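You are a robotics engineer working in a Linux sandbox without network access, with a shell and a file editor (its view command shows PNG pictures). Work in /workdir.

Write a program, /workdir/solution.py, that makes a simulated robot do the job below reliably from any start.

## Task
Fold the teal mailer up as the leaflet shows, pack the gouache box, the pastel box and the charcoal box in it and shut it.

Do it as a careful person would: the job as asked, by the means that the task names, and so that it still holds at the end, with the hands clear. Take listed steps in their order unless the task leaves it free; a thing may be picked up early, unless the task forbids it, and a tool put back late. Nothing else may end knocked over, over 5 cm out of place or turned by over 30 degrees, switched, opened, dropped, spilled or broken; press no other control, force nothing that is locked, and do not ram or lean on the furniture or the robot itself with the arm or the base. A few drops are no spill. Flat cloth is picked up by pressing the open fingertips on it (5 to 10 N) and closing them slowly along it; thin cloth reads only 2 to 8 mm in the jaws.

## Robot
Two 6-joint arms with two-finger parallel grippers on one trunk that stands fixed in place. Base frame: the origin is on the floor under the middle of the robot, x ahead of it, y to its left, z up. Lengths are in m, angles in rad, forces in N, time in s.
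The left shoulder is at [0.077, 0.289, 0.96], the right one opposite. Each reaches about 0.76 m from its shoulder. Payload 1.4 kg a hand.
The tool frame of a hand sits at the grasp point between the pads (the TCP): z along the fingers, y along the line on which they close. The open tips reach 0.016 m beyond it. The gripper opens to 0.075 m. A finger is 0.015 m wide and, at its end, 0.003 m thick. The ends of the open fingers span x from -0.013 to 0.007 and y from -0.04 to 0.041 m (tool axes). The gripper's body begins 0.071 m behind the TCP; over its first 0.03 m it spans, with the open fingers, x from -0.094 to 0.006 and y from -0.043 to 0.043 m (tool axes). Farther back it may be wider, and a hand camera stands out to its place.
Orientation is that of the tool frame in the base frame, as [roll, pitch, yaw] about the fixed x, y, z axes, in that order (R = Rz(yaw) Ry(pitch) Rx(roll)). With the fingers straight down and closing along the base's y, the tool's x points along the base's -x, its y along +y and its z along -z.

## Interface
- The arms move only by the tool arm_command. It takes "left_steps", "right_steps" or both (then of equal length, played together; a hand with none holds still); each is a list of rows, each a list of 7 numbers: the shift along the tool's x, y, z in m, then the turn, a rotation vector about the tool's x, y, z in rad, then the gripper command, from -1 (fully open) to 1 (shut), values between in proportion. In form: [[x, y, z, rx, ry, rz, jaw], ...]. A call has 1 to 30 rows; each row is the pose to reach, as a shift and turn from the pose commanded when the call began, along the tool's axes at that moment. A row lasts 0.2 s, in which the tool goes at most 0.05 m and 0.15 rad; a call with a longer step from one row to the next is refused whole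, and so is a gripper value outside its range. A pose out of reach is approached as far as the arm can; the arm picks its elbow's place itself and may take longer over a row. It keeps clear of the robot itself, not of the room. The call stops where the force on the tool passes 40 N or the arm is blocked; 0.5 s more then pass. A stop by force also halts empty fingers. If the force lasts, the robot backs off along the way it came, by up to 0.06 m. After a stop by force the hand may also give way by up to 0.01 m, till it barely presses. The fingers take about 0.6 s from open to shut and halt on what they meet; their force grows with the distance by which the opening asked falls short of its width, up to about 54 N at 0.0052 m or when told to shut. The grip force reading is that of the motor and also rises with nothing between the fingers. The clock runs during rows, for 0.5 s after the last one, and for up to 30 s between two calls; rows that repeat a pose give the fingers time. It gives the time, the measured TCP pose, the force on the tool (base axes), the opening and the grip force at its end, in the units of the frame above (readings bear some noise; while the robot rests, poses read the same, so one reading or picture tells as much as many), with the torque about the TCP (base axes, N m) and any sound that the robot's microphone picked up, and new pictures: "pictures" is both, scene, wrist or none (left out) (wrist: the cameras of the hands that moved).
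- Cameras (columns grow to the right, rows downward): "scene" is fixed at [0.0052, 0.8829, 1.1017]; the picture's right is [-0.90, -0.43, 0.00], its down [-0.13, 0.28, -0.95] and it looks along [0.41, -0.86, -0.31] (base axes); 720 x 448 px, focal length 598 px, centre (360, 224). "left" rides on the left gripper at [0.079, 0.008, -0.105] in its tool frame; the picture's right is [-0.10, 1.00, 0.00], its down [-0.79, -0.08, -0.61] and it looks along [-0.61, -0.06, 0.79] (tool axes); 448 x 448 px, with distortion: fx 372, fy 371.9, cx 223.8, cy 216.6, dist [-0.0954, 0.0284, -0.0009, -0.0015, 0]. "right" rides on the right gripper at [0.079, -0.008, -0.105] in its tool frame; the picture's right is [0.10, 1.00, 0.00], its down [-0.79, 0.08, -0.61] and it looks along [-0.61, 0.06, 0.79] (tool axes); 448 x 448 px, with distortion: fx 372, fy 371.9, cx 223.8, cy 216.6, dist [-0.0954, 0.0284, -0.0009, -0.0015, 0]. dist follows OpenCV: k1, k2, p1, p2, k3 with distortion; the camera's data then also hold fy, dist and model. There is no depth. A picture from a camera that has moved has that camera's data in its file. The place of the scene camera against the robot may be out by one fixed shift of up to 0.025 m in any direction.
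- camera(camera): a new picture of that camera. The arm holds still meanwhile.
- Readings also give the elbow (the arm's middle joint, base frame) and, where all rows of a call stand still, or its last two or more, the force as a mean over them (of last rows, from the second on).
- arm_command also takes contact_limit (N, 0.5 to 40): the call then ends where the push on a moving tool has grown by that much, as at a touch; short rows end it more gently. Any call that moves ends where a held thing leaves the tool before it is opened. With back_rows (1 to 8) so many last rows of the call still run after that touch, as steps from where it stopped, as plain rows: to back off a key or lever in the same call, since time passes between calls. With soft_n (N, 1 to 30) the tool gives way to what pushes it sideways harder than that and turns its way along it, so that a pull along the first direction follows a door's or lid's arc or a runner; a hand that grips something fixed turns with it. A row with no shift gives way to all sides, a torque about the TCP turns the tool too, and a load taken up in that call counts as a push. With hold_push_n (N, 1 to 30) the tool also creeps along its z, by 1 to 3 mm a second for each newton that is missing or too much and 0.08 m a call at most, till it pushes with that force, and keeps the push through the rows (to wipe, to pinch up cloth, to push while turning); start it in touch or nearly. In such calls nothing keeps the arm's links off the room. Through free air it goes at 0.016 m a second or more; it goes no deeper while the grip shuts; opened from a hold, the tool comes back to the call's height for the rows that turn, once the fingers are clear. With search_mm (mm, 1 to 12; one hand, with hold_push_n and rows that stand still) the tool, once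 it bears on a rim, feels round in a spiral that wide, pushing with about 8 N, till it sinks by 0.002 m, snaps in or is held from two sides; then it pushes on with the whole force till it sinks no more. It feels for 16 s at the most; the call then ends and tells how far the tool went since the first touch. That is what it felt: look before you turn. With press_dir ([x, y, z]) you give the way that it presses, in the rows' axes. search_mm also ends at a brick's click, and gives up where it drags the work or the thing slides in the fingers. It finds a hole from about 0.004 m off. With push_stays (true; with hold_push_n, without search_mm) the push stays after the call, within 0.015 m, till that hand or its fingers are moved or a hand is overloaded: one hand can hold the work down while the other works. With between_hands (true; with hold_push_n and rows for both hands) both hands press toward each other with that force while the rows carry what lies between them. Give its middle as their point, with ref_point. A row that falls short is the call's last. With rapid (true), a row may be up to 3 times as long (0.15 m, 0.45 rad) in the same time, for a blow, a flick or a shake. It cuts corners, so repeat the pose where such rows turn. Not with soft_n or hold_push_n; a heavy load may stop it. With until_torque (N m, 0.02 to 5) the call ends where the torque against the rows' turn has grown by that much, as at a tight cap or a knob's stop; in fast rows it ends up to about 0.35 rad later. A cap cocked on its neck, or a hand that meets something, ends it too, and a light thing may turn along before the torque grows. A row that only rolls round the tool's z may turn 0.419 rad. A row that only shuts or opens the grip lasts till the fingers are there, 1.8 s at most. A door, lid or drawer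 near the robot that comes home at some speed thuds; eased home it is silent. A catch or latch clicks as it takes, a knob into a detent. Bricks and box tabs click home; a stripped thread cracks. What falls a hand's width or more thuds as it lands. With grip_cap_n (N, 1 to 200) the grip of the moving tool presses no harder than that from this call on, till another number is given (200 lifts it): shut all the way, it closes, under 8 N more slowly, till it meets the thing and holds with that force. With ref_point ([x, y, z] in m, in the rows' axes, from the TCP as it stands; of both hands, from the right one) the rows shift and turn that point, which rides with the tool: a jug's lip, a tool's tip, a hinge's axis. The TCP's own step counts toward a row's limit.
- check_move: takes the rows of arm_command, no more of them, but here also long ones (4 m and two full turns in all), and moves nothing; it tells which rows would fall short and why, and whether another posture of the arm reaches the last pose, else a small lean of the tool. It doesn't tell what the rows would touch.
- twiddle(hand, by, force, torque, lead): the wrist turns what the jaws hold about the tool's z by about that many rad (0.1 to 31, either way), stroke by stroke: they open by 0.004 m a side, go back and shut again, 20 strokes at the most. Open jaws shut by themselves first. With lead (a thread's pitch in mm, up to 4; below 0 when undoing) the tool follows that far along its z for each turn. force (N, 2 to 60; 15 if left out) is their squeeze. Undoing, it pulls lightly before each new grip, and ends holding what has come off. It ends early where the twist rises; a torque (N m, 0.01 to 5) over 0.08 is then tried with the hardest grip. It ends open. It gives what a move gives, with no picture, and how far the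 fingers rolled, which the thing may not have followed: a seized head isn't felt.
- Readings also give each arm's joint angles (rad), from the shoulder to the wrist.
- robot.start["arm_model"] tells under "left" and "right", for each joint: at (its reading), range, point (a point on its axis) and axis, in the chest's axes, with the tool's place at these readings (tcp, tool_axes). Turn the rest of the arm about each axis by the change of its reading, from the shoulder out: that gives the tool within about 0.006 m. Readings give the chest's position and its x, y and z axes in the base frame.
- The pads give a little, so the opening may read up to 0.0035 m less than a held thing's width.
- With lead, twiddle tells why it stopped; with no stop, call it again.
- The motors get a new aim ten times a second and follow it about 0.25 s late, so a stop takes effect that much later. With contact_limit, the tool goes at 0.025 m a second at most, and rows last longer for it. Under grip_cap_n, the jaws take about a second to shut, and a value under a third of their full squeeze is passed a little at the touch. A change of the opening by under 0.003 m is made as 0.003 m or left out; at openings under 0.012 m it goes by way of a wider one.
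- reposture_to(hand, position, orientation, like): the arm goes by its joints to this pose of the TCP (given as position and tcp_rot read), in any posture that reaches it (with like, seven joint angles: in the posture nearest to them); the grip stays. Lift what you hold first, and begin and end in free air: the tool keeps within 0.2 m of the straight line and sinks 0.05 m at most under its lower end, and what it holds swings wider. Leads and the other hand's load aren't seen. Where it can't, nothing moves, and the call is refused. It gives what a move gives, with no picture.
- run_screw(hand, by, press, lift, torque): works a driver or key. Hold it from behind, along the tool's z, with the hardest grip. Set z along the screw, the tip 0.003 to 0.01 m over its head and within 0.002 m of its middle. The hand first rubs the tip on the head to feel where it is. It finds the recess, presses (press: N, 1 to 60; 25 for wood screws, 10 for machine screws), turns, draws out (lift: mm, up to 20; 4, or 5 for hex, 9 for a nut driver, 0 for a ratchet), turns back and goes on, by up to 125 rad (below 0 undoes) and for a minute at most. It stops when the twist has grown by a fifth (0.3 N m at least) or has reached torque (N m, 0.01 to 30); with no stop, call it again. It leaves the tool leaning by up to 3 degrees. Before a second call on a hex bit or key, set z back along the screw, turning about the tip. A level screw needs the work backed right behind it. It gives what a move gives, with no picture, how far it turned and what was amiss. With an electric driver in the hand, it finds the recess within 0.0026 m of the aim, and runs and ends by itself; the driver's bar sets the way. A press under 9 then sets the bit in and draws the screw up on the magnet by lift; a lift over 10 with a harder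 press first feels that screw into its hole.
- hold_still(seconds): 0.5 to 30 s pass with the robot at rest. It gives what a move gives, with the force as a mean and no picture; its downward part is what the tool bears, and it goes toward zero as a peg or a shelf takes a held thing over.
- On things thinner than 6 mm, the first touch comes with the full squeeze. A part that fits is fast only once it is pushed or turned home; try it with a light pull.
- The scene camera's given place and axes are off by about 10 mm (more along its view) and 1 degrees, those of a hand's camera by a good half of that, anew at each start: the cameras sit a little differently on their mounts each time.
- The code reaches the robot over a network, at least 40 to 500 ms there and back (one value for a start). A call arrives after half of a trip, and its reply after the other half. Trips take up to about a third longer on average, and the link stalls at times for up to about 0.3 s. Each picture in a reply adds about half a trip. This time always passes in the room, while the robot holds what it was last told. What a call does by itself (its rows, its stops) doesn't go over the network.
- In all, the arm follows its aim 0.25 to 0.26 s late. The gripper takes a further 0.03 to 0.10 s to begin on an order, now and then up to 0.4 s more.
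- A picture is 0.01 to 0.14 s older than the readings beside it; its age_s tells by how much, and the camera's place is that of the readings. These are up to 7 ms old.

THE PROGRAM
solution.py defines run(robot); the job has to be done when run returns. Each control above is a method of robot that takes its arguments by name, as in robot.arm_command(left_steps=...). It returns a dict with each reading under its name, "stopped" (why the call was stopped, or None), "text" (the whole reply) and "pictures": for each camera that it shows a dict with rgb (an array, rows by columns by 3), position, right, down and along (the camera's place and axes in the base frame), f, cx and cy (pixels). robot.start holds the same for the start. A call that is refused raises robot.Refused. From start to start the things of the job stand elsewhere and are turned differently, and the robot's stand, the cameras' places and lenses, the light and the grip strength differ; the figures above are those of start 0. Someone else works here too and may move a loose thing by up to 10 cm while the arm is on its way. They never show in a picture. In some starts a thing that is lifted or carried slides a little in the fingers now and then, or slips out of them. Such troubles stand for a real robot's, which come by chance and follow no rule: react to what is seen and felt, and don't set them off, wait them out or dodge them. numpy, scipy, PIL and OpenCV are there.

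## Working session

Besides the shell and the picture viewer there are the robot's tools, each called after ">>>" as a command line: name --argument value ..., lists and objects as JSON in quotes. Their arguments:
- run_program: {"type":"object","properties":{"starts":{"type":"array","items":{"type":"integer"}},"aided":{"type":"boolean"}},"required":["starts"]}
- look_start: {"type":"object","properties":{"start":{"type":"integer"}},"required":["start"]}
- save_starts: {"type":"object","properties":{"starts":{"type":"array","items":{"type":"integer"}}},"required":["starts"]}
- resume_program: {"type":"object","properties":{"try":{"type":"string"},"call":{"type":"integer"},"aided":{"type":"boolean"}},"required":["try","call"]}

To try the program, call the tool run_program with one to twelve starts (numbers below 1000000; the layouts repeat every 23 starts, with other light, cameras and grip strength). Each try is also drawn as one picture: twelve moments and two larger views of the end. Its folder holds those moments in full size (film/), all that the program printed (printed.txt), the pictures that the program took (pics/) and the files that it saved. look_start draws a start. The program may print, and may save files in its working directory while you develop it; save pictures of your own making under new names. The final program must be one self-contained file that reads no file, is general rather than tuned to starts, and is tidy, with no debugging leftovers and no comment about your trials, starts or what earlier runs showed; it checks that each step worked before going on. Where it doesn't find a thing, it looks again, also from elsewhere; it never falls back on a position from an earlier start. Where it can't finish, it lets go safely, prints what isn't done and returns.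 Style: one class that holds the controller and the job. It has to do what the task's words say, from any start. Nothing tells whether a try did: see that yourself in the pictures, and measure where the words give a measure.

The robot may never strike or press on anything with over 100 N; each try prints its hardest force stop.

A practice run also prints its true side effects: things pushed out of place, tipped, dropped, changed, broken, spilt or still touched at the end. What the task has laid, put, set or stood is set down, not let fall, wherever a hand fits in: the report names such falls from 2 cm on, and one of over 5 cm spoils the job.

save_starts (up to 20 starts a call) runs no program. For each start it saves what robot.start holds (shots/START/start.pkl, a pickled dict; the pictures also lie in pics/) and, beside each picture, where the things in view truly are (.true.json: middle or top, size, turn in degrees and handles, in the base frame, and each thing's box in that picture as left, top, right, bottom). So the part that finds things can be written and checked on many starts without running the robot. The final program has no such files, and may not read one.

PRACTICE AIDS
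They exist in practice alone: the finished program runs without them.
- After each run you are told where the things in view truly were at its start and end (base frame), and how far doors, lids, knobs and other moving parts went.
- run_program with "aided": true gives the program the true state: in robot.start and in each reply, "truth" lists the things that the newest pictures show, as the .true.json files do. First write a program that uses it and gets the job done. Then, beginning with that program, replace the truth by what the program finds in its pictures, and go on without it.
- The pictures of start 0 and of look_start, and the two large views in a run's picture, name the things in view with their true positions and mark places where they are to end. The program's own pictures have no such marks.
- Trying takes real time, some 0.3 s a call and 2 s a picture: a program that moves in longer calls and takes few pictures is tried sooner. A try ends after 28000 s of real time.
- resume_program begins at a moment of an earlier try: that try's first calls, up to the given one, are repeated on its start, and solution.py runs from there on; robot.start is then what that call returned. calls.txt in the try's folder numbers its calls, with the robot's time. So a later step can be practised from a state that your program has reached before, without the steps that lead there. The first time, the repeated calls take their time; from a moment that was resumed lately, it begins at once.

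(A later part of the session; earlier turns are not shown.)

```bash
cd /workdir && cat fin/30_view.py fin/32_things.py fin/50_state.py fin/52_move.py
```

```text
# ---------------------------------------------------------------- pictures

def make_view(hand, picture, p, R, opening, other_arm):
    """One picture of a hand's camera, with the pose that the hand read when it was taken."""
    rgb, place = np.asarray(picture["rgb"]), np.array(picture["position"], float)
    a, _, b = np.linalg.svd(np.array([picture["right"], picture["down"], picture["along"]], float).T)
    smooth = cv2.GaussianBlur(rgb.astype(np.float32), (0, 0), 0.7)
    light, tint = smooth.mean(2), (smooth[..., 1] + smooth[..., 2]) / 2 - smooth[..., 0]
    terms = error_terms(hand, p, R)
    terms[3:] -= cross_matrix(place - p) @ terms[:3]
    terms[:3, 27:30] = terms[3:, 30:33] = R
    return SimpleNamespace(
        hand=hand, p=p, R=R, opening=opening, other_arm=other_arm, place=place, axes=a @ b, terms=terms,
        focal=np.array([picture["f"], picture.get("fy", picture["f"])], float),
        centre=np.array([picture["cx"], picture["cy"]], float), dist=np.array(picture.get("dist", np.zeros(5)), float),
        size=np.array(light.shape[::-1]), rgb=smooth, light=light, tint=tint, teal=tint / (light + 10))


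def pixels(view, local):
    """Pixels of points given in the camera's axes, and whether they are in the picture."""
    z = np.maximum(local[..., 2], 1e-3)
    x, y = np.clip(local[..., 0] / z, -1.3, 1.3), np.clip(local[..., 1] / z, -1.3, 1.3)
    k1, k2, p1, p2, k3 = view.dist
    r = x * x + y * y
    gain = 1 + r * (k1 + r * (k2 + r * k3))
    px = np.stack([x * gain + 2 * p1 * x * y + p2 * (r + 2 * x * x),
                   y * gain + p1 * (r + 2 * y * y) + 2 * p2 * x * y], -1) * view.focal + view.centre
    return px, (local[..., 2] > 0.02) & (px > 2).all(-1) & (px < view.size - 3).all(-1)


def rays(view, px):
    """Directions of pixels in the camera's axes."""
    K = np.array([[view.focal[0], 0, view.centre[0]], [0, view.focal[1], view.centre[1]], [0, 0, 1]])
    flat = cv2.undistortPoints(np.asarray(px, float).reshape(-1, 1, 2), K, view.dist).reshape(-1, 2)
    return unit(np.c_[flat, np.ones(len(flat))])


def behind_balls(view, centres, radii, step=3):
    """Mask of the pixels that balls, given in the camera's axes, cover."""
    grid = np.stack(np.meshgrid(*[(np.arange(n // step) + 0.5) * n / (n // step) for n in view.size]), -1)
    along = (rays(view, grid) @ centres.T).astype(np.float32)
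    covered = ((along > 0) & (along ** 2 > (centres ** 2).sum(1) - radii ** 2)).any(1).reshape(grid.shape[:2])
    covered = cv2.morphologyEx(covered.astype(np.uint8), cv2.MORPH_CLOSE, np.ones((7, 7)))
    return cv2.resize(covered.astype(np.float32), tuple(map(int, view.size)))


def sample(image, px):
    px = np.asarray(px, np.float32)
    return cv2.remap(image, px[..., 0], px[..., 1], cv2.INTER_LINEAR, borderMode=cv2.BORDER_REPLICATE)


def teal_edges(view, px, normal, reach):
    """Looks along each normal for the place where teal ends; gives which were found and how far off."""
    span = float(np.ceil(reach.max()))
    steps = np.arange(-span - 3, span + 3.01, 0.5)
    lines = px[:, None] + normal[:, None] * steps[None, :, None]
    tint, teal, hidden = sample(view.tint, lines), sample(view.teal, lines), sample(view.hidden, lines) > 0.01
    hidden |= ((lines < 1) | (lines > view.size - 2)).any(-1)
    offsets = steps[6:-6]
    fall = (tint[:, :-4] - tint[:, 4:])[:, 4:-4]
    beyond = np.minimum(np.minimum(teal[:, 8:-4], teal[:, 10:-2]), teal[:, 12:])
    fits = (teal[:, :-12] > 0.3) & (beyond < 0.6 * teal[:, :-12]) & ~hidden[:, :-12] & ~hidden[:, 12:]
    fits &= np.abs(offsets) <= reach[:, None]
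    score = np.where(fits, fall / (np.abs(tint[:, :-12]) + 5), 0) * np.exp(-0.5 * (offsets / reach[:, None]) ** 2)
    rows, best = np.arange(len(px)), np.clip(score.argmax(1), 1, len(offsets) - 2)
    before, peak, after = fall[rows, best - 1], fall[rows, best], fall[rows, best + 1]
    found = (score[rows, best] > 0.17) & (peak > 4) & (peak >= before) & (peak >= after)
    return found, offsets[best] + 0.25 * (after - before) / np.maximum(2 * peak - before - after, 1e-3)


def fingertip_pixel(image, guess, zoom=4):
    """The end of the dark finger that points up toward `guess` in a brightness image, or None."""
    x0, y0 = int(guess[0]) - 40, int(guess[1]) - 45
    patch = cv2.resize(image[y0:y0 + 110, x0:x0 + 80], None, fx=zoom, fy=zoom, interpolation=cv2.INTER_CUBIC)
    dark, bright = np.percentile(patch[80 * zoom:], 10), np.percentile(patch[:20 * zoom], 30)
    if bright < dark + 12:
        return None
    _, labels = cv2.connectedComponents((patch < (dark + bright) / 2).astype(np.uint8))
    counts = np.bincount(labels[-1], minlength=2)[1:]
    if not counts.any():
        return None
    ys, xs = np.nonzero(labels == counts.argmax() + 1)
    end = ys < ys.min() + 2 * zoom
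    if ys.min() < 2 * zoom or np.ptp(xs[end]) > 12 * zoom:
        return None
    return np.array([x0 + (xs[end].mean() + 0.5) / zoom - 0.5, y0 + ys.min() / zoom - 0.5])


def table_grid(step, height=TABLE_Z):
    """Points all over the place where the table may be; rows run along x, columns along y."""
    x, y = np.meshgrid(np.arange(-0.05, 1.0, step), np.arange(-0.75, 0.8, step), indexing="ij")
    return np.stack([x, y, np.full_like(x, height)], -1)


def match_blank(evidence, step):
    """Best place (row, column), turn and score of the flat blank in a map that is 1 for teal, -1 for not."""
    half, best = int(0.33 / step), (None, 0.0, -1.0)
    padded = cv2.copyMakeBorder(evidence.astype(np.float32), half, half, half, half, cv2.BORDER_CONSTANT)
    for yaw in np.arange(-180, 180, 4) * DEG:
        shape = np.zeros((2 * half + 1,) * 2, np.uint8)
        for panel in PANELS.values():
            outline = (panel[3] @ Rz(yaw)[:2, :2].T)[:, ::-1] / step + half
            cv2.fillPoly(shape, [np.round(outline * 16).astype(np.int32)], 1, shift=4)
        template = 2.0 * shape - cv2.dilate(shape, np.ones((9, 9)))
        _, score, _, at = cv2.minMaxLoc(cv2.matchTemplate(padded, template.astype(np.float32), cv2.TM_CCORR))
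        if score / shape.sum() > best[2]:
            best = (at[::-1], yaw, score / shape.sum())
    return best


# ---------------------------------------------------------------- the leaflet and the boxes

LEAFLET_LEAN, LEAFLET_WIDTH, LEAFLET_HEIGHT = 30 * DEG, 0.42, 0.3
LEAFLET_TO_EDGE = 0.36  # from the foot of the leaflet, whose stand is at the back of the table, to the front edge
PARAPET_TOP, PARAPET_LIP = 0.95, 0.02


def leaflet_marks():
    """Points on the leaflet, from the middle of its foot, with weights: plus on its drawings, minus between them."""
    drawn = [(a + da, b + db) for a in (-134, 0, 134) for b, wide in ((52, 30), (137, 12), (218, 14))
             for da in (-wide, wide) for db in (-10, 10)]
    bare = [(a, b) for a in (-200, -67, 67, 200) for b in (42, 62, 127, 147, 228)]
    bare += [(a, b) for a in (-134, 0, 134) for b in (10, 95, 182, 275)]
    a, b = np.array(drawn + bare).T * MM
    weights = np.r_[np.full(len(drawn), 1 / len(drawn)), np.full(len(bare), -1 / len(bare))]
    return np.c_[a, b * math.sin(LEAFLET_LEAN), b * math.cos(LEAFLET_LEAN)], weights


SWATCHES = ((250, 225, 70), (245, 135, 55), (205, 40, 50), (135, 65, 150), (55, 110, 190), (60, 145, 70))
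GREYS = tuple((60 + 25 * k, 60 + 25 * k, 70 + 24 * k) for k in range(6))
# Size (mm), colour, ink, the name's words with length and height, and the swatches: colours, pitch, height, place.
BOXES = {
    "gouache": ((85, 50, 17), (238, 231, 216), (60, 55, 55), ("GOUACHE", 62, 9.5), (SWATCHES, 10.9, 8.3, -15.8)),
    "pastel": ((100, 48, 17), (232, 145, 66), (85, 55, 40), ("SOFT PASTELS", 73, 8), (SWATCHES, 12.7, 8, -15.5)),
    "charcoal": ((125, 32, 16), (50, 52, 60), (205, 200, 195), ("CHARCOAL", 80, 10), (GREYS, 16, 5, -10.2)),
}


def opponents(rgb):
    """Brightness and two colour contrasts, on a log scale, so that light and colour cast only shift them."""
    logs = np.log(rgb.astype(np.float32) + 15)
    return logs @ np.array([[0.25, 1, 0], [0.25, -1, 0.8], [0.25, 0, -0.8]], np.float32)


def box_template(name, step):
    """The print on the top of a box, without its rim; rows run along its length."""
    (length, width, _), colour, ink, (words, long, high), (swatches, pitch, height, place) = BOXES[name]
    rows, columns = (round((size - 5) * MM / step) for size in (length, width))
    a, b = np.meshgrid(*[(np.arange(6 * n) - (6 * n - 1) / 2) * step / MM / 6 for n in (rows, columns)], indexing="ij")
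    image = np.zeros(a.shape + (3,), np.float32) + colour
    for k, swatch in enumerate(swatches):
        image[(np.abs(a - (k - 2.5) * pitch) < 0.45 * pitch) & (np.abs(b - place) < height / 2)] = swatch
    for text, long, high, place, bold in ((words, long, high, 0, 9), ("CARNEVAUX", 48 if width > 40 else 60, 5.5,
                                                                      0.31 * width, 4)):
        letters = cv2.putText(np.zeros((100, 600), np.uint8), text, (10, 70), cv2.FONT_HERSHEY_SIMPLEX, 2, 1, bold)
        x, y, w, h = cv2.boundingRect(letters)
        image[sample(letters, np.dstack([x + w * (0.5 + a / long), y + h * (0.5 - (b - place) / high)])) > 0] = ink
    image = cv2.GaussianBlur(image, (0, 0), max(0.5, 1.3 * MM / step) * 6)
    return opponents(cv2.resize(image, (columns, rows), interpolation=cv2.INTER_AREA))


def sharpened(image):
    return image - cv2.GaussianBlur(image, (0, 0), 3)


def likeness(image, seen, template):
    """How like the template each part of an image is, in pattern and in contrast; 1 at the most."""
    pattern = template - template.mean((0, 1))
    count, (rows, columns) = template[..., 0].size, template.shape[:2]

    def sums(values):
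        total = cv2.integral(values.astype(np.float64))
        return total[rows:, columns:] - total[:-rows, columns:] - total[rows:, :-columns] + total[:-rows, :-columns]

    shared = cv2.matchTemplate(image, pattern, cv2.TM_CCORR)
    spread = sums((image ** 2).sum(2)) - (sums(image) ** 2).sum(2) / count
    return np.where(sums(seen) > 0.85 * count, 2 * shared / (spread + (pattern ** 2).sum()), 0)


def box_block(name, place):
    size = np.array(BOXES[name][0]) * MM
    return Block(np.array([*place[:2], TABLE_Z + size[2] / 2]), Rz(place[2]), size / 2)


# ---------------------------------------------------------------- the controller and the job

# What is known is one Kalman state: both arms' errors, the mailer's pose and its crease angles.
ARM = {"left": slice(0, N_ERROR), "right": slice(N_ERROR, 2 * N_ERROR)}
POSE = slice(2 * N_ERROR, 2 * N_ERROR + 6)  # the mailer's x, y, lift, and its turns about x, y, z
PLACE = POSE.start + np.array([0, 1, 5])
ANGLE = {name: POSE.stop + i for i, name in enumerate(CREASES)}
N_STATE = POSE.stop + len(CREASES)
ANGLES = slice(POSE.stop, N_STATE)
SHOT_SPREAD = np.array([0.002] * 3 + [0.0006] * 3)  # the part of a camera's error that is new in each picture
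SURVEY = {  # places (mm), headings and leans from which the hands see the whole table
    "left": ((320, 300, 990, 100, -10), (400, 300, 1030, 40, 20), (240, 360, 1000, 0, 10), (260, 200, 990, 30, 15),
             (360, 200, 1000, -60, 10), (360, 100, 1030, -60, 20), (300, 100, 1000, -20, 35)),
    "right": ((280, -200, 990, -100, -10), (320, -200, 990, -60, 20), (280, -360, 1010, 20, 10),
              (400, -200, 1030, 0, 20), (400, -100, 1030, 20, 20), (360, -200, 1000, 60, 10), (300, -20, 990, 60, 15)),
}


class MailerJob:
    def __init__(self, robot):
        self.robot, self.reply = robot, dict(robot.start)
        self.x = np.r_[ERROR_MEAN, ERROR_MEAN, np.zeros(N_STATE - POSE.start)]
        self.P = np.diag(np.r_[ERROR_SPREAD, ERROR_SPREAD, np.full(N_STATE - POSE.start, 1e-4)] ** 2)
        self.command, self.aim = {}, {}
        for hand in HANDS:
            self.settle(hand)
        self.room = {"unknown": Block(np.array([0.5, 0, 0.5]), np.eye(3), np.array([1, 1, 0.44]))}
        self.boxes = {}
        self.clicks = 0

    # ------------------------------------------------------------ what is known

    def assume(self, index, value, spread):
        self.x[index] = value
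        self.P[index, :] = self.P[:, index] = 0
        self.P[index, index] = np.square(spread)

    def assume_place(self, place, spread, yaw_spread):
        self.assume(np.arange(POSE.start + 2, POSE.start + 5), 0, 1e-4)
        self.assume(PLACE, place, [spread, spread, yaw_spread])

    def assume_angles(self, angles, spread):
        for name, degrees in angles.items():
            self.assume(ANGLE[name], degrees * DEG, spread * DEG)

    def angle(self, name):
        return self.x[ANGLE[name]] / DEG

    def mailer(self, x=None):
        """The mailer's origin and axes in the base frame."""
        px, py, lift, roll, pitch, yaw = (self.x if x is None else x)[POSE]
        return np.array([px, py, TABLE_Z + lift]), turn((roll, pitch, 0)) @ Rz(yaw)

    def true_pose(self, hand, p, R):
        error = error_terms(hand, p, R) @ self.x[ARM[hand]]
        return p + error[3:], turn(error[:3]) @ R

    def pose_to_read(self, hand, p, R):
        """The pose that a hand reads when it truly is at p, R."""
        read_p, read_R = p, R
        for _ in range(3):
            error = error_terms(hand, read_p, read_R) @ self.x[ARM[hand]]
            read_p, read_R = p - error[3:], turn(-error[:3]) @ R
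        return read_p, read_R

    def camera(self, view, x=None, shot=0.0):
        error = view.terms @ (self.x if x is None else x)[ARM[view.hand]] + shot
        return view.place + error[3:], turn(error[:3]) @ view.axes

    # ------------------------------------------------------------ moving the hands

    def call(self, control, **arguments):
        reply = getattr(self.robot, control)(**arguments)
        self.reply.update(reply)
        self.clicks += str(reply.get("heard", "")).count("click")
        return reply

    def wait(self, seconds):
        self.call("hold_still", seconds=seconds)

    def read(self, hand):
        R = Rotation.from_euler("xyz", self.reply[hand + "_tcp_rot"]).as_matrix()
        return np.array(self.reply[hand + "_position"]), R

    def width(self, hand):
        return self.reply[hand + "_gripper_width"]

    def where(self, hand):
        """The key at which a hand truly is."""
        p, R = self.true_pose(hand, *self.read(hand))
        return Key(p + R @ TIP, R, self.width(hand), hand in self.aim and self.aim[hand].grip, np.zeros(3))

    def settle(self, hand):
        """Takes the place where a hand has come to rest as its aim."""
        self.command[hand], self.aim[hand] = self.read(hand), self.where(hand)

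    def order(self, hand, k):
        """The pose to command for a key: the soft joints are sent on by what the key's force bends them."""
        p, R = self.pose_to_read(hand, k.tip - k.R @ TIP, k.R)
        q, room = solve_arm(hand, p, R)
        if k.force.any():
            points, axes, _, _ = chain(hand, q)
            p, R = chain(hand, q + np.cross(axes, p + R @ TIP - points) @ k.force / STIFFNESS)[2:]
            room = min(room, solve_arm(hand, p, R)[1])
        if room < 0:
            raise RuntimeError(f"the {hand} hand cannot reach its aim")
        return p, R

    def orders(self, hand, keys):
        """Keys with their poses, led in from the pose now commanded in steps that the robot accepts."""
        rows, (p0, R0) = [], self.command[hand]
        for k in keys:
            p1, R1 = self.order(hand, k)
            spin = turn_vector(R0.T @ R1)
            count = 1 + int(max(np.linalg.norm(p1 - p0) / 0.047, np.linalg.norm(spin) / 0.143))
            rows += [(k, p0 + (p1 - p0) * t, R0 @ turn(spin * t)) for t in np.arange(1, count + 1) / count]
            p0, R0 = p1, R1
        return rows

    def play(self, hand, keys, **options):
        """Takes a hand through keys, one a row, and raises an error if it is stopped."""
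        rows, restarts = self.orders(hand, keys), 0
        while rows:
            p0, R0 = self.command[hand]
            steps = {hand + "_steps": []}
            for k, p, R in rows[:30]:
                spin, jaw = turn_vector(R0.T @ R), 1.0 if k.grip else 1 - 2 * max(k.width, 1.1 * MM) / OPENING
                if np.linalg.norm(spin) > 1.6:
                    break
                steps[hand + "_steps"].append([*map(float, R0.T @ (p - p0)), *map(float, spin), max(float(jaw), -1.0)])
            count = len(steps[hand + "_steps"])
            reply = self.call("arm_command", **steps, **options)
            self.aim[hand], self.command[hand] = rows[count - 1][0], rows[count - 1][1:]
            stopped = reply["stopped"] or ""
            if "held thing left" in stopped and restarts < 9:
                # The robot takes card that slides along a finger for a thing that is lost.
                row, restarts = int(stopped.split("row ")[1].split()[0]), restarts + 1
                self.command = {h: self.read(h) for h in HANDS}
                if self.aim[OTHER[hand]].force.any():
                    self.play(OTHER[hand], [self.aim[OTHER[hand]]])
                rows = self.orders(hand, [k for k, _, _ in rows[row - 1:]])
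            elif stopped or any("reach" in name for name in reply):
                for h in HANDS if stopped else (hand,):
                    self.settle(h)
                raise RuntimeError(f"the {hand} hand was stopped: {stopped or 'out of reach'}")
            else:
                rows = rows[count:]

    def move(self, hand, *keys, speed=0.12, spin=0.55, hold=0, exact=False, **options):
        """Goes straight from key to key; with `exact`, it then makes up for what friction has left over."""
        a, rows = self.aim[hand], []
        for b in keys:
            twist = turn_vector(a.R.T @ b.R)
            seconds = max(np.linalg.norm(b.tip - a.tip) / speed, np.linalg.norm(twist) / spin,
                          np.linalg.norm(b.force - a.force) / 25, 0.01)
            count = math.ceil(5 * seconds)
            for t in np.arange(1, count + 1) / count:
                width = b.width if a.grip else a.width + (b.width - a.width) * t
                rows.append(Key(a.tip + (b.tip - a.tip) * t, a.R @ turn(twist * t), width, b.grip,
                                a.force + (b.force - a.force) * t))
            a = b
        self.play(hand, rows + rows[-1:] * hold, **options)
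        miss = a.tip - self.where(hand).tip
        if exact and 2 * MM < np.linalg.norm(miss) < 10 * MM:
            self.move(hand, a._replace(tip=a.tip + miss), speed=0.05)

    def trace(self, hand, keys, speed=0.06):
        """Goes through keys against a load, adding the force that makes up for each step's lag."""
        extra = np.zeros(3)
        for k in keys:
            self.move(hand, k._replace(force=k.force + extra), speed=speed)
            lag = k.tip - self.where(hand).tip
            extra = np.clip(extra + 0.7 * stiffness_at(hand, joints_at(hand, k)[0], k.tip) @ lag, -12, 12)

    def clearance(self, hand, q, opening, load=None):
        """How much room an arm, and a load that it holds (balls in tool axes), has at these postures."""
        balls, radii = body_balls(hand, q, opening), BODY_RADII
        gap = (block_gap(PLATFORM, balls) - radii)[..., :-3].min(-1) - 0.01
        if load is not None:
            p, R = chain(hand, q)[2:]
            balls = np.concatenate([balls, p[..., None, :] + load[:, :3] @ np.swapaxes(R, -1, -2)], -2)
            radii = np.r_[radii, load[:, 3]]
        gaps = balls[..., 2] - TABLE_Z - 0.02
        origin, axes = self.mailer()
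        for name, (R, t) in panel_frames(self.x[ANGLES]).items():
            gaps = np.minimum(gaps, panel_gap(name, ((balls - origin) @ axes - t) @ R))
        for block in (*self.room.values(), *self.boxes.values()):
            gaps = np.minimum(gaps, block_gap(block, balls))
        other = self.arm_balls(OTHER[hand])[12:]
        apart = (balls ** 2).sum(-1)[..., None] + (other ** 2).sum(-1) - 2 * balls @ other.T
        gaps = np.minimum(gaps, (np.sqrt(np.maximum(apart, 0)) - BODY_RADII[12:]).min(-1) - 0.015)
        return np.minimum(gap, (gaps - radii).min(-1))

    def arm_balls(self, hand):
        k = self.where(hand)
        return body_balls(hand, joints_at(hand, k)[0], k.width)

    def route(self, hand, start, goal, opening, load):
        """Postures between which an arm goes straight, by its joints, through free air."""
        weight, ends = np.array([0.4, 0.4, 0.35, 0.25, 0.2, 0.1]), np.array([start, goal])
        tight = self.clearance(hand, ends, opening, load) - 0.003

        def apart(a, b):
            return np.linalg.norm((a - b) * weight, axis=-1)

        def free(a, b):
            path = np.linspace(a, b, 2 + int(apart(a, b) / 0.015))
            needed = np.minimum((tight + 0.15 * apart(path[:, None], ends)).min(1), 0.025)
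            return (self.clearance(hand, path, opening, load) >= needed).all()

        way, trees, random = [start, goal], ([[start]], [[goal]]), np.random.default_rng(1)
        for n in range(0 if free(start, goal) else 900):
            tree, other = trees[n % 2], trees[1 - n % 2]
            q = tree[random.integers(len(tree))][-1]
            q = q + random.normal(size=6) * 0.05 / weight + (other[0][0] - q) * random.uniform(0, 0.4)
            q = np.clip(q, Q_LOW + 0.15, Q_HIGH - 0.15)
            near, far = (min(branches, key=lambda branch: apart(branch[-1], q)) for branches in (tree, other))
            if free(near[-1], q):
                tree.append(near + [q])
                if free(far[-1], q):
                    way = (tree[-1] + far[::-1])[::1 - 2 * (n % 2)]
                    break
            if n == 899:
                raise RuntimeError(f"the {hand} hand finds no free way")
        short, i = [start], 0
        while i < len(way) - 1:
            i = next(j for j in range(len(way) - 1, i, -1) if j == i + 1 or free(way[i], way[j]))
            short.append(way[i])
        return short

    def travel(self, hand, goal, load=None):
        """Takes a hand to a key by a free way."""
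        now = self.aim[hand]
        way = self.route(hand, joints_at(hand, now)[0], joints_at(hand, goal)[0], max(goal.width, now.width), load)
        rows = []
        for a, b in zip(way, way[1:]):
            p, R = chain(hand, np.linspace(a, b, 21))[2:]
            spins = turn_vector(np.swapaxes(R[:-1], 1, 2) @ R[1:])
            count = 1 + int(20 * max(np.linalg.norm(np.diff(p, axis=0), axis=1).max() / 0.035,
                                     np.linalg.norm(spins, axis=1).max() / 0.125))
            places = zip(*chain(hand, np.linspace(a, b, count + 1)[1:])[2:])
            rows += [goal._replace(tip=p + R @ TIP, R=R) for p, R in places]
        self.play(hand, rows)

    def park(self, hand):
        self.travel(hand, key((250, 300 * SIDE[hand], 990), hand_axes(0, 10), self.aim[hand].width / MM))
```

```bash
cd /workdir && cat fin/54_see.py fin/55_fit.py fin/55_search.py fin/56_survey.py fin/57_room.py tools/cal0.py tools/lib3.py dev/devtail.py dev/f1.py mk2
```

```text
    # ------------------------------------------------------------ looking

    def snap(self, hand):
        picture = self.call("camera", camera=hand)["pictures"][hand]
        view = make_view(hand, picture, *self.read(hand), self.width(hand), self.arm_balls(OTHER[hand]))
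        self.mask_arms(view)
        return view

    def mask_arms(self, view):
        """Marks the pixels that the hand itself and the other arm cover."""
        eye, eye_axes = self.camera(view)
        p, R = self.true_pose(view.hand, view.p, view.R)
        own = p + (BALLS + BALL_TRAVEL * view.opening)[:-7] @ R.T
        doubt = 2 * math.sqrt(self.P.diagonal()[ARM[view.hand]][-2])
        radii = np.r_[BALL_RADII[:-7] + np.clip(doubt, 0.002, 0.005), BODY_RADII + 0.008]
        view.hidden = behind_balls(view, (np.r_[own, view.other_arm] - eye) @ eye_axes, radii)
        view.hidden[int(0.84 * view.size[1]):] = 1

    def rectify(self, view, image, points):
        """What an image of a view shows at a grid of points, and where it shows them at all."""
        eye, eye_axes = self.camera(view)
        px, seen = pixels(view, (points - eye) @ eye_axes)
        return sample(image, px), seen & (sample(view.hidden, px) < 0.01)

    def find_blank(self, views):
        """Searches the whole table for the flat blank."""
        step = 5 * MM
        grid, votes, count = table_grid(step), 0.0, 0.0
        for view in views:
            teal, seen = self.rectify(view, view.teal, grid)
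            votes, count = votes + seen * np.clip((teal - 0.3) * 10, -1, 1), count + seen
        at, yaw, score = match_blank(votes / np.maximum(count, 1), step)
        return np.array([*grid[at][:2], yaw]), score

    def see_fingertip(self, view, tip, pixel):
        """Learns the camera's seat from the pixel at which it shows a point that is fixed to the tool."""
        seat = slice(ARM[view.hand].start + 27, ARM[view.hand].stop)
        place, axes = view.R.T @ (view.place - view.p), view.R.T @ view.axes

        def pixel_at(s):
            return pixels(view, (tip - place - s[3:]) @ (turn(s[:3]) @ axes))[0]

        now = pixel_at(self.x[seat])
        H = np.zeros((2, N_STATE))
        H[:, seat] = np.array([pixel_at(self.x[seat] + 1e-5 * e) - now for e in np.eye(6)]).T / 1e-5
        gain = self.P @ H.T @ np.linalg.inv(H @ self.P @ H.T + np.eye(2) * 0.6 ** 2)
        self.x = self.x + gain @ (pixel - now)
        self.P = self.P - gain @ H @ self.P

    def see_fingertips(self, views):
        """Finds both open fingertips in the mean of a camera's pictures, where all else is blurred."""
        view, image = views[-1], np.mean([view.light for view in views], 0)
        for side in (-1, 1):
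            tip = TIP + (0, side * 0.039, 0)
            pixel = fingertip_pixel(image, pixels(view, (view.p + view.R @ tip - view.place) @ view.axes)[0])
            if pixel is not None:
                self.see_fingertip(view, tip, pixel)

    def expected_edges(self, view, x, shot):
        """The cut edges in sight: their pixels, normals, and how the pixels move along them with the state."""
        origin, axes = self.mailer(x)
        eye, eye_axes = self.camera(view, x, shot)
        frames = {name: (axes @ R, origin + axes @ t) for name, (R, t) in panel_frames(x[ANGLES]).items()}
        points, along, outward = (np.empty_like(EDGE_POINTS) for _ in range(3))
        facing = np.empty(len(points))
        for name, (R, t) in frames.items():
            own = EDGE_OWNERS == name
            middle = EDGE_POINTS[own] @ R.T + t
            facing[own] = unit(eye - middle) @ R[:, 2]
            points[own] = middle + np.outer(np.sign(facing[own]), R[:, 2]) * CARD / 2
            outward[own] = EDGE_NORMALS[own] @ R.T
            along[own] = np.cross(R[:, 2], outward[own])
        px, seen = pixels(view, (points - eye) @ eye_axes)
        seen &= np.abs(facing) > 0.2
        for name, (R, t) in frames.items():
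            seen &= ~(behind_panel(name, (eye - t) @ R, (points + 0.5 * MM * outward - t) @ R) & (EDGE_OWNERS != name))
        points, along, outward, px, owners = points[seen], along[seen], outward[seen], px[seen], EDGE_OWNERS[seen]
        slope = np.stack([pixels(view, (points + 1e-4 * e - eye) @ eye_axes)[0] - px for e in np.eye(3)], -1) / 1e-4
        normal = unit(np.einsum("nij,nj->ni", slope, along)[:, ::-1] * (1, -1) + 1e-9)
        pull = np.einsum("ni,nij->nj", normal, slope)
        sign = np.sign((pull * outward).sum(1))[:, None]
        normal, pull = normal * sign, pull * sign
        H = np.zeros((len(px), N_STATE + 6))
        H[:, N_STATE:] = -np.c_[np.cross(points - eye, pull), pull]
        H[:, ARM[view.hand]] = H[:, N_STATE:] @ view.terms
        H[:, POSE] = np.c_[pull, np.cross(points - origin, pull)]
        for name in set(owners):
            own = owners == name
            while name != "base":
                parent, at, axis, _, _ = PANELS[name]
                R, t = frames[name]
                H[own, ANGLE[name]] = np.cross(points[own] - R @ at - t, pull[own]) @ (R @ axis)
                name = parent
        return px, normal, H, owners

    def fit(self, view, start=None):
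        """Fits the state to the teal edges in a picture, without keeping it; gives state, covariance, matches."""
        prior = np.r_[self.x, np.zeros(6)]
        P = np.zeros((N_STATE + 6,) * 2)
        P[:N_STATE, :N_STATE], P[N_STATE:, N_STATE:] = self.P, np.diag(SHOT_SPREAD ** 2)
        x, after, matched = prior.copy(), P, np.array([], str)
        if start is not None:
            x[:N_STATE] = start
        for limit in (60, 40, 25, 15, 9, 5, 3, 3):
            px, normal, H, owners = self.expected_edges(view, x[:N_STATE], x[N_STATE:])
            if len(px) < 10:
                break
            reach = np.clip(3 * np.sqrt(((H @ P) * H).sum(1)), 3, limit)
            found, offset = teal_edges(view, px, normal, reach)
            H, offset, scale = H[found], offset[found], np.maximum(reach[found] / 4, 0.8)
            miss, linearised = offset, x
            for _ in range(4):
                weight = 1 / (1 + (miss / scale) ** 2) / (2.5 * scale) ** 2
                after = np.linalg.solve(np.eye(len(P)) + P @ (H.T * weight) @ H, P)
                x = prior + after @ (H.T @ (weight * (offset + H @ (linearised - prior))))
                miss = offset - H @ (x - linearised)
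            matched = owners[found][np.abs(miss) < 1.5]
        return x[:N_STATE], (after + after.T)[:N_STATE, :N_STATE] / 2, matched

    def corner_pixels(self, view, states):
        """The pixels of all panels' corners, for each of many states."""
        error = states[:, ARM[view.hand]] @ view.terms.T
        eye, eye_axes = view.place + error[:, 3:], Rotation.from_rotvec(error[:, :3]).as_matrix() @ view.axes
        origin = states[:, POSE][:, :3] + TABLE_Z * UP
        points = panel_corners(states[:, ANGLES]) @ about(2, -states[:, PLACE[2]]) + (origin - eye)[:, None]
        return pixels(view, points @ eye_axes)

    def outline_scores(self, view, states, shrink=4):
        """How much teal, less how much else, the mailer covers in a picture in each state; and all the teal there is."""
        votes = np.clip((view.teal - 0.28) * 10, -1, 1) * (view.hidden < 0.01)
        votes = cv2.resize(votes, None, fx=1 / shrink, fy=1 / shrink, interpolation=cv2.INTER_AREA)
        corners = np.round(((self.corner_pixels(view, states)[0] + 0.5) / shrink - 0.5) * 16).astype(np.int32)
        scores = np.empty(len(states))
        for n, outlines in enumerate(zip(*np.split(corners, CORNER_ENDS, 1))):
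            shape = np.zeros(votes.shape, np.uint8)
            for outline in outlines:
                cv2.fillConvexPoly(shape, outline, 1, shift=4)
            scores[n] = (votes * shape).sum()
        return scores, np.maximum(votes, 0).sum()

    def search(self, views):
        """The state, among the likely ones, in which the mailer's outline best matches the teal in the pictures."""
        values, vectors = np.linalg.eigh(self.P)
        steps = (vectors * np.sqrt(np.maximum(values, 0))).T
        effects = []
        for view in views:
            px, seen = self.corner_pixels(view, self.x + np.r_[0 * steps[:1], 0.01 * steps])
            effects.append((px[1:] - px[0]).reshape(len(steps), -1) * np.repeat(np.where(seen[0], 100, 10), 2))
        ways, strengths, _ = np.linalg.svd(np.hstack(effects), full_matrices=False)
        steps = ways[:, :np.clip((strengths > 10).sum(), 1, 12)].T @ steps
        random, best = np.random.default_rng(1), np.zeros((1, len(steps)))
        for count, spread in ((300, 1.3), (150, 0.6), (150, 0.35), (100, 0.2), (100, 0.1), (100, 0.05)):
            moves = random.normal(size=(count, len(steps))) * (random.random((count, len(steps))) < 0.5 + spread / 2)
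            trials = np.r_[best, best.mean(0)[None], best[random.integers(len(best), size=count)] + spread * moves]
            scores = sum(self.outline_scores(view, self.x + trials @ steps)[0] for view in views)
            best = trials[np.argsort(6 * (trials ** 2).sum(1) - scores)[:10]]
        return self.x + best[0] @ steps

    def survey(self):
        """Pictures of the whole table from high above it."""
        views = []
        for hand in HANDS:
            self.move(hand, opened(shifted(self.aim[hand], 0, 0, max(0, 990 - self.aim[hand].tip[2] / MM)), 75))
        for hand in HANDS:
            self.park(OTHER[hand])
            for x, y, z, heading, lean in SURVEY[hand]:
                self.travel(hand, key((x, y, z), hand_axes(heading, lean), 75))
                views.append(self.snap(hand))
        return views

    def calibration_poses(self, hand, count):
        """Varied poses from which a hand sees the blank."""
        centre, random, keys = self.mailer()[0], np.random.default_rng(1), []
        for _ in range(20000):
            tip = centre + random.uniform((-0.16, -0.17, 0.04), (0.08, 0.17, 0.17))
            R = hand_axes(*random.uniform((-97, -23, -29), (97, 29, 29)))
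            eye, sight = tip + R @ (0.073, 0, -0.12), R @ (-0.61, 0, 0.79)
            if sight[2] > -0.55 or eye[0] < 0.24 or eye[2] < 0.88 or tip[0] < 0.25:
                continue
            k = key(tip / MM, R, 75)
            q, room = joints_at(hand, k)
            aimed = np.linalg.norm(eye + sight * (centre[2] - eye[2]) / sight[2] - centre) < 0.1
            if aimed and room > 0.2 and self.clearance(hand, q, k.width) > 0.015:
                keys.append((q[5], k))
            if len(keys) == count:
                break
        return [k for _, k in sorted(keys, key=lambda pair: pair[0])]

    def calibrate(self, views):
        """Learns both arms' errors from many pictures of the flat blank, and gives back all pictures."""
        views = list(views)
        for hand in HANDS:
            self.see_fingertips([view for view in views if view.hand == hand])
        for view in views:
            self.mask_arms(view)
        for hand in HANDS[::-1]:
            self.park(OTHER[hand])
            for k in self.calibration_poses(hand, 9):
                self.travel(hand, k)
                views.append(self.snap(hand))
                self.x, self.P, _ = self.fit(views[-1])
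        return views

    def find_leaflet(self, views):
        """The middle of the leaflet's foot and its turn, from its teal drawings."""
        marks, weights = leaflet_marks()
        step, slices = 0.01, {}
        for height in set(marks[:, 2]):
            found = [self.rectify(view, view.teal, table_grid(step, TABLE_Z + height)) for view in views]
            count = sum(seen for _, seen in found)
            slices[height] = sum(seen * np.clip(teal, 0, 0.3) for teal, seen in found) / (count + 0.3)
        best, grid = (-1.0, None), table_grid(step)
        for yaw in np.arange(-170, -9, 4) * DEG:
            cells = np.round(marks @ Rz(yaw).T / step).astype(int)
            score = sum(w * np.roll(slices[z], -cell[:2], (0, 1)) for w, z, cell in zip(weights, marks[:, 2], cells))
            score = score * (grid @ Rz(yaw)[:, 1] > LEAFLET_TO_EDGE + 0.08)
            at = np.unravel_index(score.argmax(), score.shape)
            best = max(best, (score[at], (*grid[at][:2], yaw)))
        trials = np.array(best[1]) + np.random.default_rng(1).normal(size=(600, 3)) * (0.01, 0.01, 0.04)
        points = np.c_[trials[:, :2], np.full(len(trials), TABLE_Z)][:, None] + marks @ about(2, -trials[:, 2])
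        found = [self.rectify(view, view.teal, points) for view in views]
        teal = sum(seen * np.clip(teal, 0, 0.3) for teal, seen in found) / (sum(seen for _, seen in found) + 0.3)
        if best[0] < 0.06:
            raise RuntimeError("the leaflet is not to be seen")
        return trials[np.argsort(teal @ weights)[-25:]].mean(0), best[0]

    def map_room(self, views, margin):
        """Finds the leaflet, the table's edges, the parapet round it and the things on its far part."""
        (x, y, yaw), self.score = self.find_leaflet(views)
        foot, axes, step = np.array([x, y, TABLE_Z]), Rz(yaw), 5 * MM
        a, b = np.meshgrid(np.arange(-1.0, 0.5, step), np.arange(0.02 - LEAFLET_TO_EDGE, -0.02, step), indexing="ij")
        grid = foot + np.stack([a, b, np.full_like(a, 0.01)], -1) @ axes.T
        found = [self.rectify(view, opponents(view.rgb)[..., 1:], grid) for view in views]
        colour = np.ma.median(np.ma.array([c for c, _ in found], mask=[np.dstack([~s, ~s]) for _, s in found]), 0)
        colour = (colour - np.ma.median(colour[np.abs(a) < 0.2], 0)).filled(0)
        warmth = np.median(colour.sum(2), 1)
        rise = np.convolve(warmth, [1] * 6 + [-1] * 6, "same")
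        end = a[np.where((a[:, 0] > LEAFLET_WIDTH / 2 - 0.03) & (a[:, 0] < 0.42), rise, -9).argmax(), 0]
        origin, mailer_axes = self.mailer()
        blank = np.min([panel_gap(name, (grid - origin) @ mailer_axes) for name in PANELS], 0) < 0.025 + margin
        gaudy = (np.linalg.norm(colour, axis=2) > 0.3) & ~blank & (grid[..., 0] > PLATFORM.half[0] + 0.04)
        gaudy = cv2.erode((gaudy & (grid[..., 1] > origin[1])).astype(np.uint8), np.ones((3, 3)))
        others = a[gaudy > 0].max() + 0.012 if gaudy.any() else a.min()

        def block(low, high):
            low, high = np.array(low) - margin, np.array(high) + margin
            return Block(foot + axes @ (low + high) / 2, axes, (high - low) / 2)

        tilted, half = axes @ Rx(-LEAFLET_LEAN), np.array([LEAFLET_WIDTH, 0.1, LEAFLET_HEIGHT]) / 2
        self.table = block((others, -LEAFLET_TO_EDGE, 0), (end, 0.22, 0))
        self.room = {"leaflet": Block(foot + tilted @ (half * (0, 1, 1)), tilted, half + margin + 0.005),
                     "stand": block((-half[0], 0.1, -0.1), (half[0], 0.3, 0.14)),
                     "back parapet": block((-2, 0.2, -1), (1, 1, PARAPET_TOP - TABLE_Z)),
                     "end parapet": block((end, -2, -1), (1, 1, PARAPET_TOP - TABLE_Z)),
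                     "lip": block((end - PARAPET_LIP, -2, PARAPET_TOP - TABLE_Z - 0.04), (1, 1, PARAPET_TOP - TABLE_Z)),
                     "other things": block((-2, -LEAFLET_TO_EDGE, -0.1), (others, 0.03, 0.028))}

    def match_box(self, view, name, around, reach, yaws, step, height, detail=False):
        """The best likeness, and the place and turn that give it, of a box within reach of a point."""
        distance = np.linalg.norm(view.place - (*around, TABLE_Z))
        image = opponents(cv2.GaussianBlur(view.rgb, (0, 0), max(0.4 * step, 0.7 * MM) * view.focal[0] / distance))
        template, best = box_template(name, step), (0.0, (*around, 0.0))
        counts = np.array(template.shape[:2]) + 2 * int(reach / step)
        flat = np.stack(np.meshgrid(*[(np.arange(n) - (n - 1) / 2) * step for n in counts], [0.0], indexing="ij"), -1)
        for yaw in yaws:
            grid = (*around, TABLE_Z + height) + flat[:, :, 0] @ Rz(yaw).T
            found, seen = self.rectify(view, image, grid)
            score = likeness(sharpened(found), seen, sharpened(template)) if detail else likeness(found, seen, template)
            at = np.unravel_index(score.argmax(), score.shape)
            middle = (grid[at] + grid[at[0] + template.shape[0] - 1, at[1] + template.shape[1] - 1]) / 2
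            best = max(best, (score[at], (*middle[:2], yaw)))
        return best

    def see_box(self, view, name, around, reach, level=0.0):
        """Searches a picture for a box, coarsely and then finely."""
        height = level + BOXES[name][0][2] * MM
        score, place = self.match_box(view, name, around, reach, np.arange(0, 360, 8) * DEG, 3 * MM, height)
        if score > 0.4:
            yaws = place[2] + np.arange(-6, 6.1, 1.5) * DEG
            score, place = self.match_box(view, name, place[:2], 9 * MM, yaws, 1 * MM, height)
            score = (score + self.match_box(view, name, place[:2], 1 * MM, place[2:], 1 * MM, height, True)[0]) / 2
        return score, np.array(place)

    def find_boxes(self, views, names):
        """Looks for boxes all over the part of the table that each picture shows."""
        grid, sightings = table_grid(0.02), {name: [] for name in names}
        for view in views:
            seen = self.rectify(view, view.light, grid)[1] & (block_gap(self.table, grid) < 0.02)
            seen &= np.linalg.norm(grid - view.place, axis=-1) < 0.62
            if seen.sum() > 20:
                centre, reach = cv2.minEnclosingCircle(grid[seen][:, :2].astype(np.float32))
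                for name in names:
                    score, place = self.see_box(view, name, centre, reach)
                    if block_gap(self.table, box_block(name, place).centre) < 0.03:
                        sightings[name].append((score, place))
        return sightings

import sys; sys.path.insert(0,'tools'); from lib3 import *
for n in map(int,sys.argv[1:]):
    L=load(f'056_start{n}'); c=job(); V=[view(c,d) for d in L['views']]; t0=time.time()
    place,sc=c.find_blank(V[:12]); c.assume_place(place,.02,.08)
    for h in HANDS: c.see_fingertips([v for v in V[:12] if v.hand==h])
    for v in V: c.mask_arms(v)
    cover=[c.outline_scores(v,c.x[None])[0][0] for v in V]; s=''
    for part in (sorted(range(12),key=lambda i:-cover[i]),range(12,len(V))):
        for i in part:
            if cover[i]<100 and i<12: continue
            v=V[i]; x=c.search([v]); x,P,m=c.fit(v,x); a,b=c.outline_scores(v,x[None]); e=len(c.expected_edges(v,x,0)[0]); s+=f'{v.hand[0]}{len(m)}/{e} '
            if len(m)>25: c.x,c.P=x,P
        try: c.map_room(V[:max(part)+1],0); T=c.table; lf=c.room['leaflet']; foot=lf.centre-lf.axes@[0,.05,.15]; a=(T.centre-foot)@T.axes[:,0]; s+=f'\n   foot {foot[:2]} {math.atan2(T.axes[1,0],T.axes[0,0])/DEG:.1f} s{c.score:.2f} end {a+T.half[0]:.3f} others {a-T.half[0]:.3f}\n   '
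        except Exception as e: s+='\n   NO LEAFLET\n   '
    g,dy=gauge(L,c); t1=time.time()
    for name,l in c.find_boxes(V[:12],BOXES).items():
        t=L['truth'][name+' box']; p=g(t['centre'])
        s+=name[:3]+' '+' '.join(f"{sc:.2f}/{np.linalg.norm(pl[:2]-p[:2])*1000:.0f}" for sc,pl in sorted(l,key=lambda x:-x[0])[:5])+'  '
    print(n,s,f'{t1-t0:.0f}s'); pickle.dump(dict(x=c.x,P=c.P,room=[(k,tuple(b)) for k,b in c.room.items()],table=tuple(c.table),boxes={k:(*g(L['truth'][k+' box']['centre'])[:2],L['truth'][k+' box']['yaw']*DEG+dy) for k in BOXES}),open(f'view/room{n}.pkl','wb'))
import os; os.environ['OMP_NUM_THREADS']='1'; os.environ['OPENBLAS_NUM_THREADS']='1'
import glob, sys, pickle, json, time
for f in sorted(glob.glob('/workdir/fin/[0-8]*.py')): pass
exec(compile(''.join(open(f).read() for f in sorted(glob.glob('/workdir/fin/[0-8]*.py'))),'fin','exec'))
np.set_printoptions(precision=3, suppress=True, linewidth=190)
def load(run): return pickle.load(open(sorted(glob.glob(f'/workdir/runs/{run}'))[-1]+'/log.pkl','rb'))
def job(x=None,P=None):
    s=pickle.load(open('/workdir/shots/0/start.pkl','rb')); c=MailerJob(SimpleNamespace(start=s))
    if x is not None: c.x,c.P=x.copy(),P.astype(float)
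    return c
def view(c,d):
    v=make_view(d['hand'],d['picture'],d['p'],d['R'],d['opening'],d['other']); c.mask_arms(v); return v
def sheet(ims,cols,scale=1.,labels=None,out='/workdir/view/a.png'):
    ims=[cv2.resize(np.asarray(i).clip(0,255).astype(np.uint8),None,fx=scale,fy=scale,interpolation=cv2.INTER_AREA if scale<1 else cv2.INTER_CUBIC) for i in ims]
    for i,l in zip(ims,labels or ()): cv2.putText(i,str(l),(3,14),0,.5,(255,0,0),2)
    ims+=[ims[0]*0]*(-len(ims)%cols)
    cv2.imwrite(out,np.vstack([np.hstack(ims[i:i+cols]) for i in range(0,len(ims),cols)])[...,::-1])
def gauge(L,c):
    """maps true points into the estimate's frame"""
    t=L['views'][0]['truth']['teal mailer']; o,A=c.mailer(); B=Rz(t['yaw']*DEG); o0=np.array([*t['centre'][:2],.74])
    return lambda p:o+A@B.T@(np.array(p)-o0), c.x[PLACE][2]-t['yaw']*DEG

# ======================================================== development only
import pickle, traceback, sys, glob, time
np.set_printoptions(precision=3, suppress=True, linewidth=200)
class Dev(MailerJob):
    def __init__(self, robot):
        self.calls, self.truth, self.fresh, self.log, self.t0 = 0, {}, [], [], time.time()
        self.out = open('log.txt', 'w')
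        super().__init__(robot); self.note(robot.start); self.first = dict(self.truth)
    def say(self, *a): print(*a, file=self.out, flush=True)
    def note(self, r):
        self.fresh = [t['name'].replace('teal mailer ', '') for t in r.get('truth', [])]
        self.truth.update(zip(self.fresh, r.get('truth', [])))
        if r.get('heard'): self.say('   heard', r['heard'], self.calls)
        if r.get('stopped'): self.say('   stop', self.calls, r['stopped'][:100])
    def call(self, control, **kw):
        r = super().call(control, **kw); self.calls += 1; self.note(r); return r
    def snap(self, hand):
        v = super().snap(hand)
        self.log.append(dict(call=self.calls, hand=hand, picture=self.reply['pictures'][hand], p=v.p, R=v.R, opening=v.opening, other=v.other_arm, truth=dict(self.truth), fresh=self.fresh, x=self.x.copy(), P=self.P.astype(np.float32), tag=getattr(self, 'tag', '')))
        return v
    def save(self):
        pickle.dump(dict(views=self.log, x=self.x, P=self.P, truth=self.truth), open('log.pkl', 'wb'))
def run(robot):
    c = Dev(robot)
    try: exp(c)
    except Exception: c.say(traceback.format_exc()[-1200:]); print('EXC')
    c.say('calls', c.calls, 'robot time', c.reply['time'], 'real', round(time.time() - c.t0)); c.save()
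def exp(c):
    views = c.survey(); place, score = c.find_blank(views); t = c.truth['teal mailer']
    c.say('blank', place[:2] - t['centre'][:2], place[2] / DEG - t['yaw'], score)
    c.assume_place(place, .02, .08)
    c.room = {'far': Block(np.array([1.03, 0, .8]), np.eye(3), np.array([.5, 1, .22])), 'side': Block(np.array([.5, -.9, .75]), np.eye(3), np.array([1, .52, .2]))}
    c.calibrate(views); c.say('cal', c.x[PLACE][:2] - t['centre'][:2], c.x[PLACE][2] / DEG - t['yaw'], c.x[ARM['left']][-6:], c.x[ARM['right']][-6:])
    c.call('camera', camera='scene')
#!/bin/bash
# ./mk2 dev/fN.py : final sources + dev tail + experiment
cd /workdir; cat fin/[0-8]*.py dev/devtail.py "$@" > solution.py; python3 -m py_compile solution.py
```

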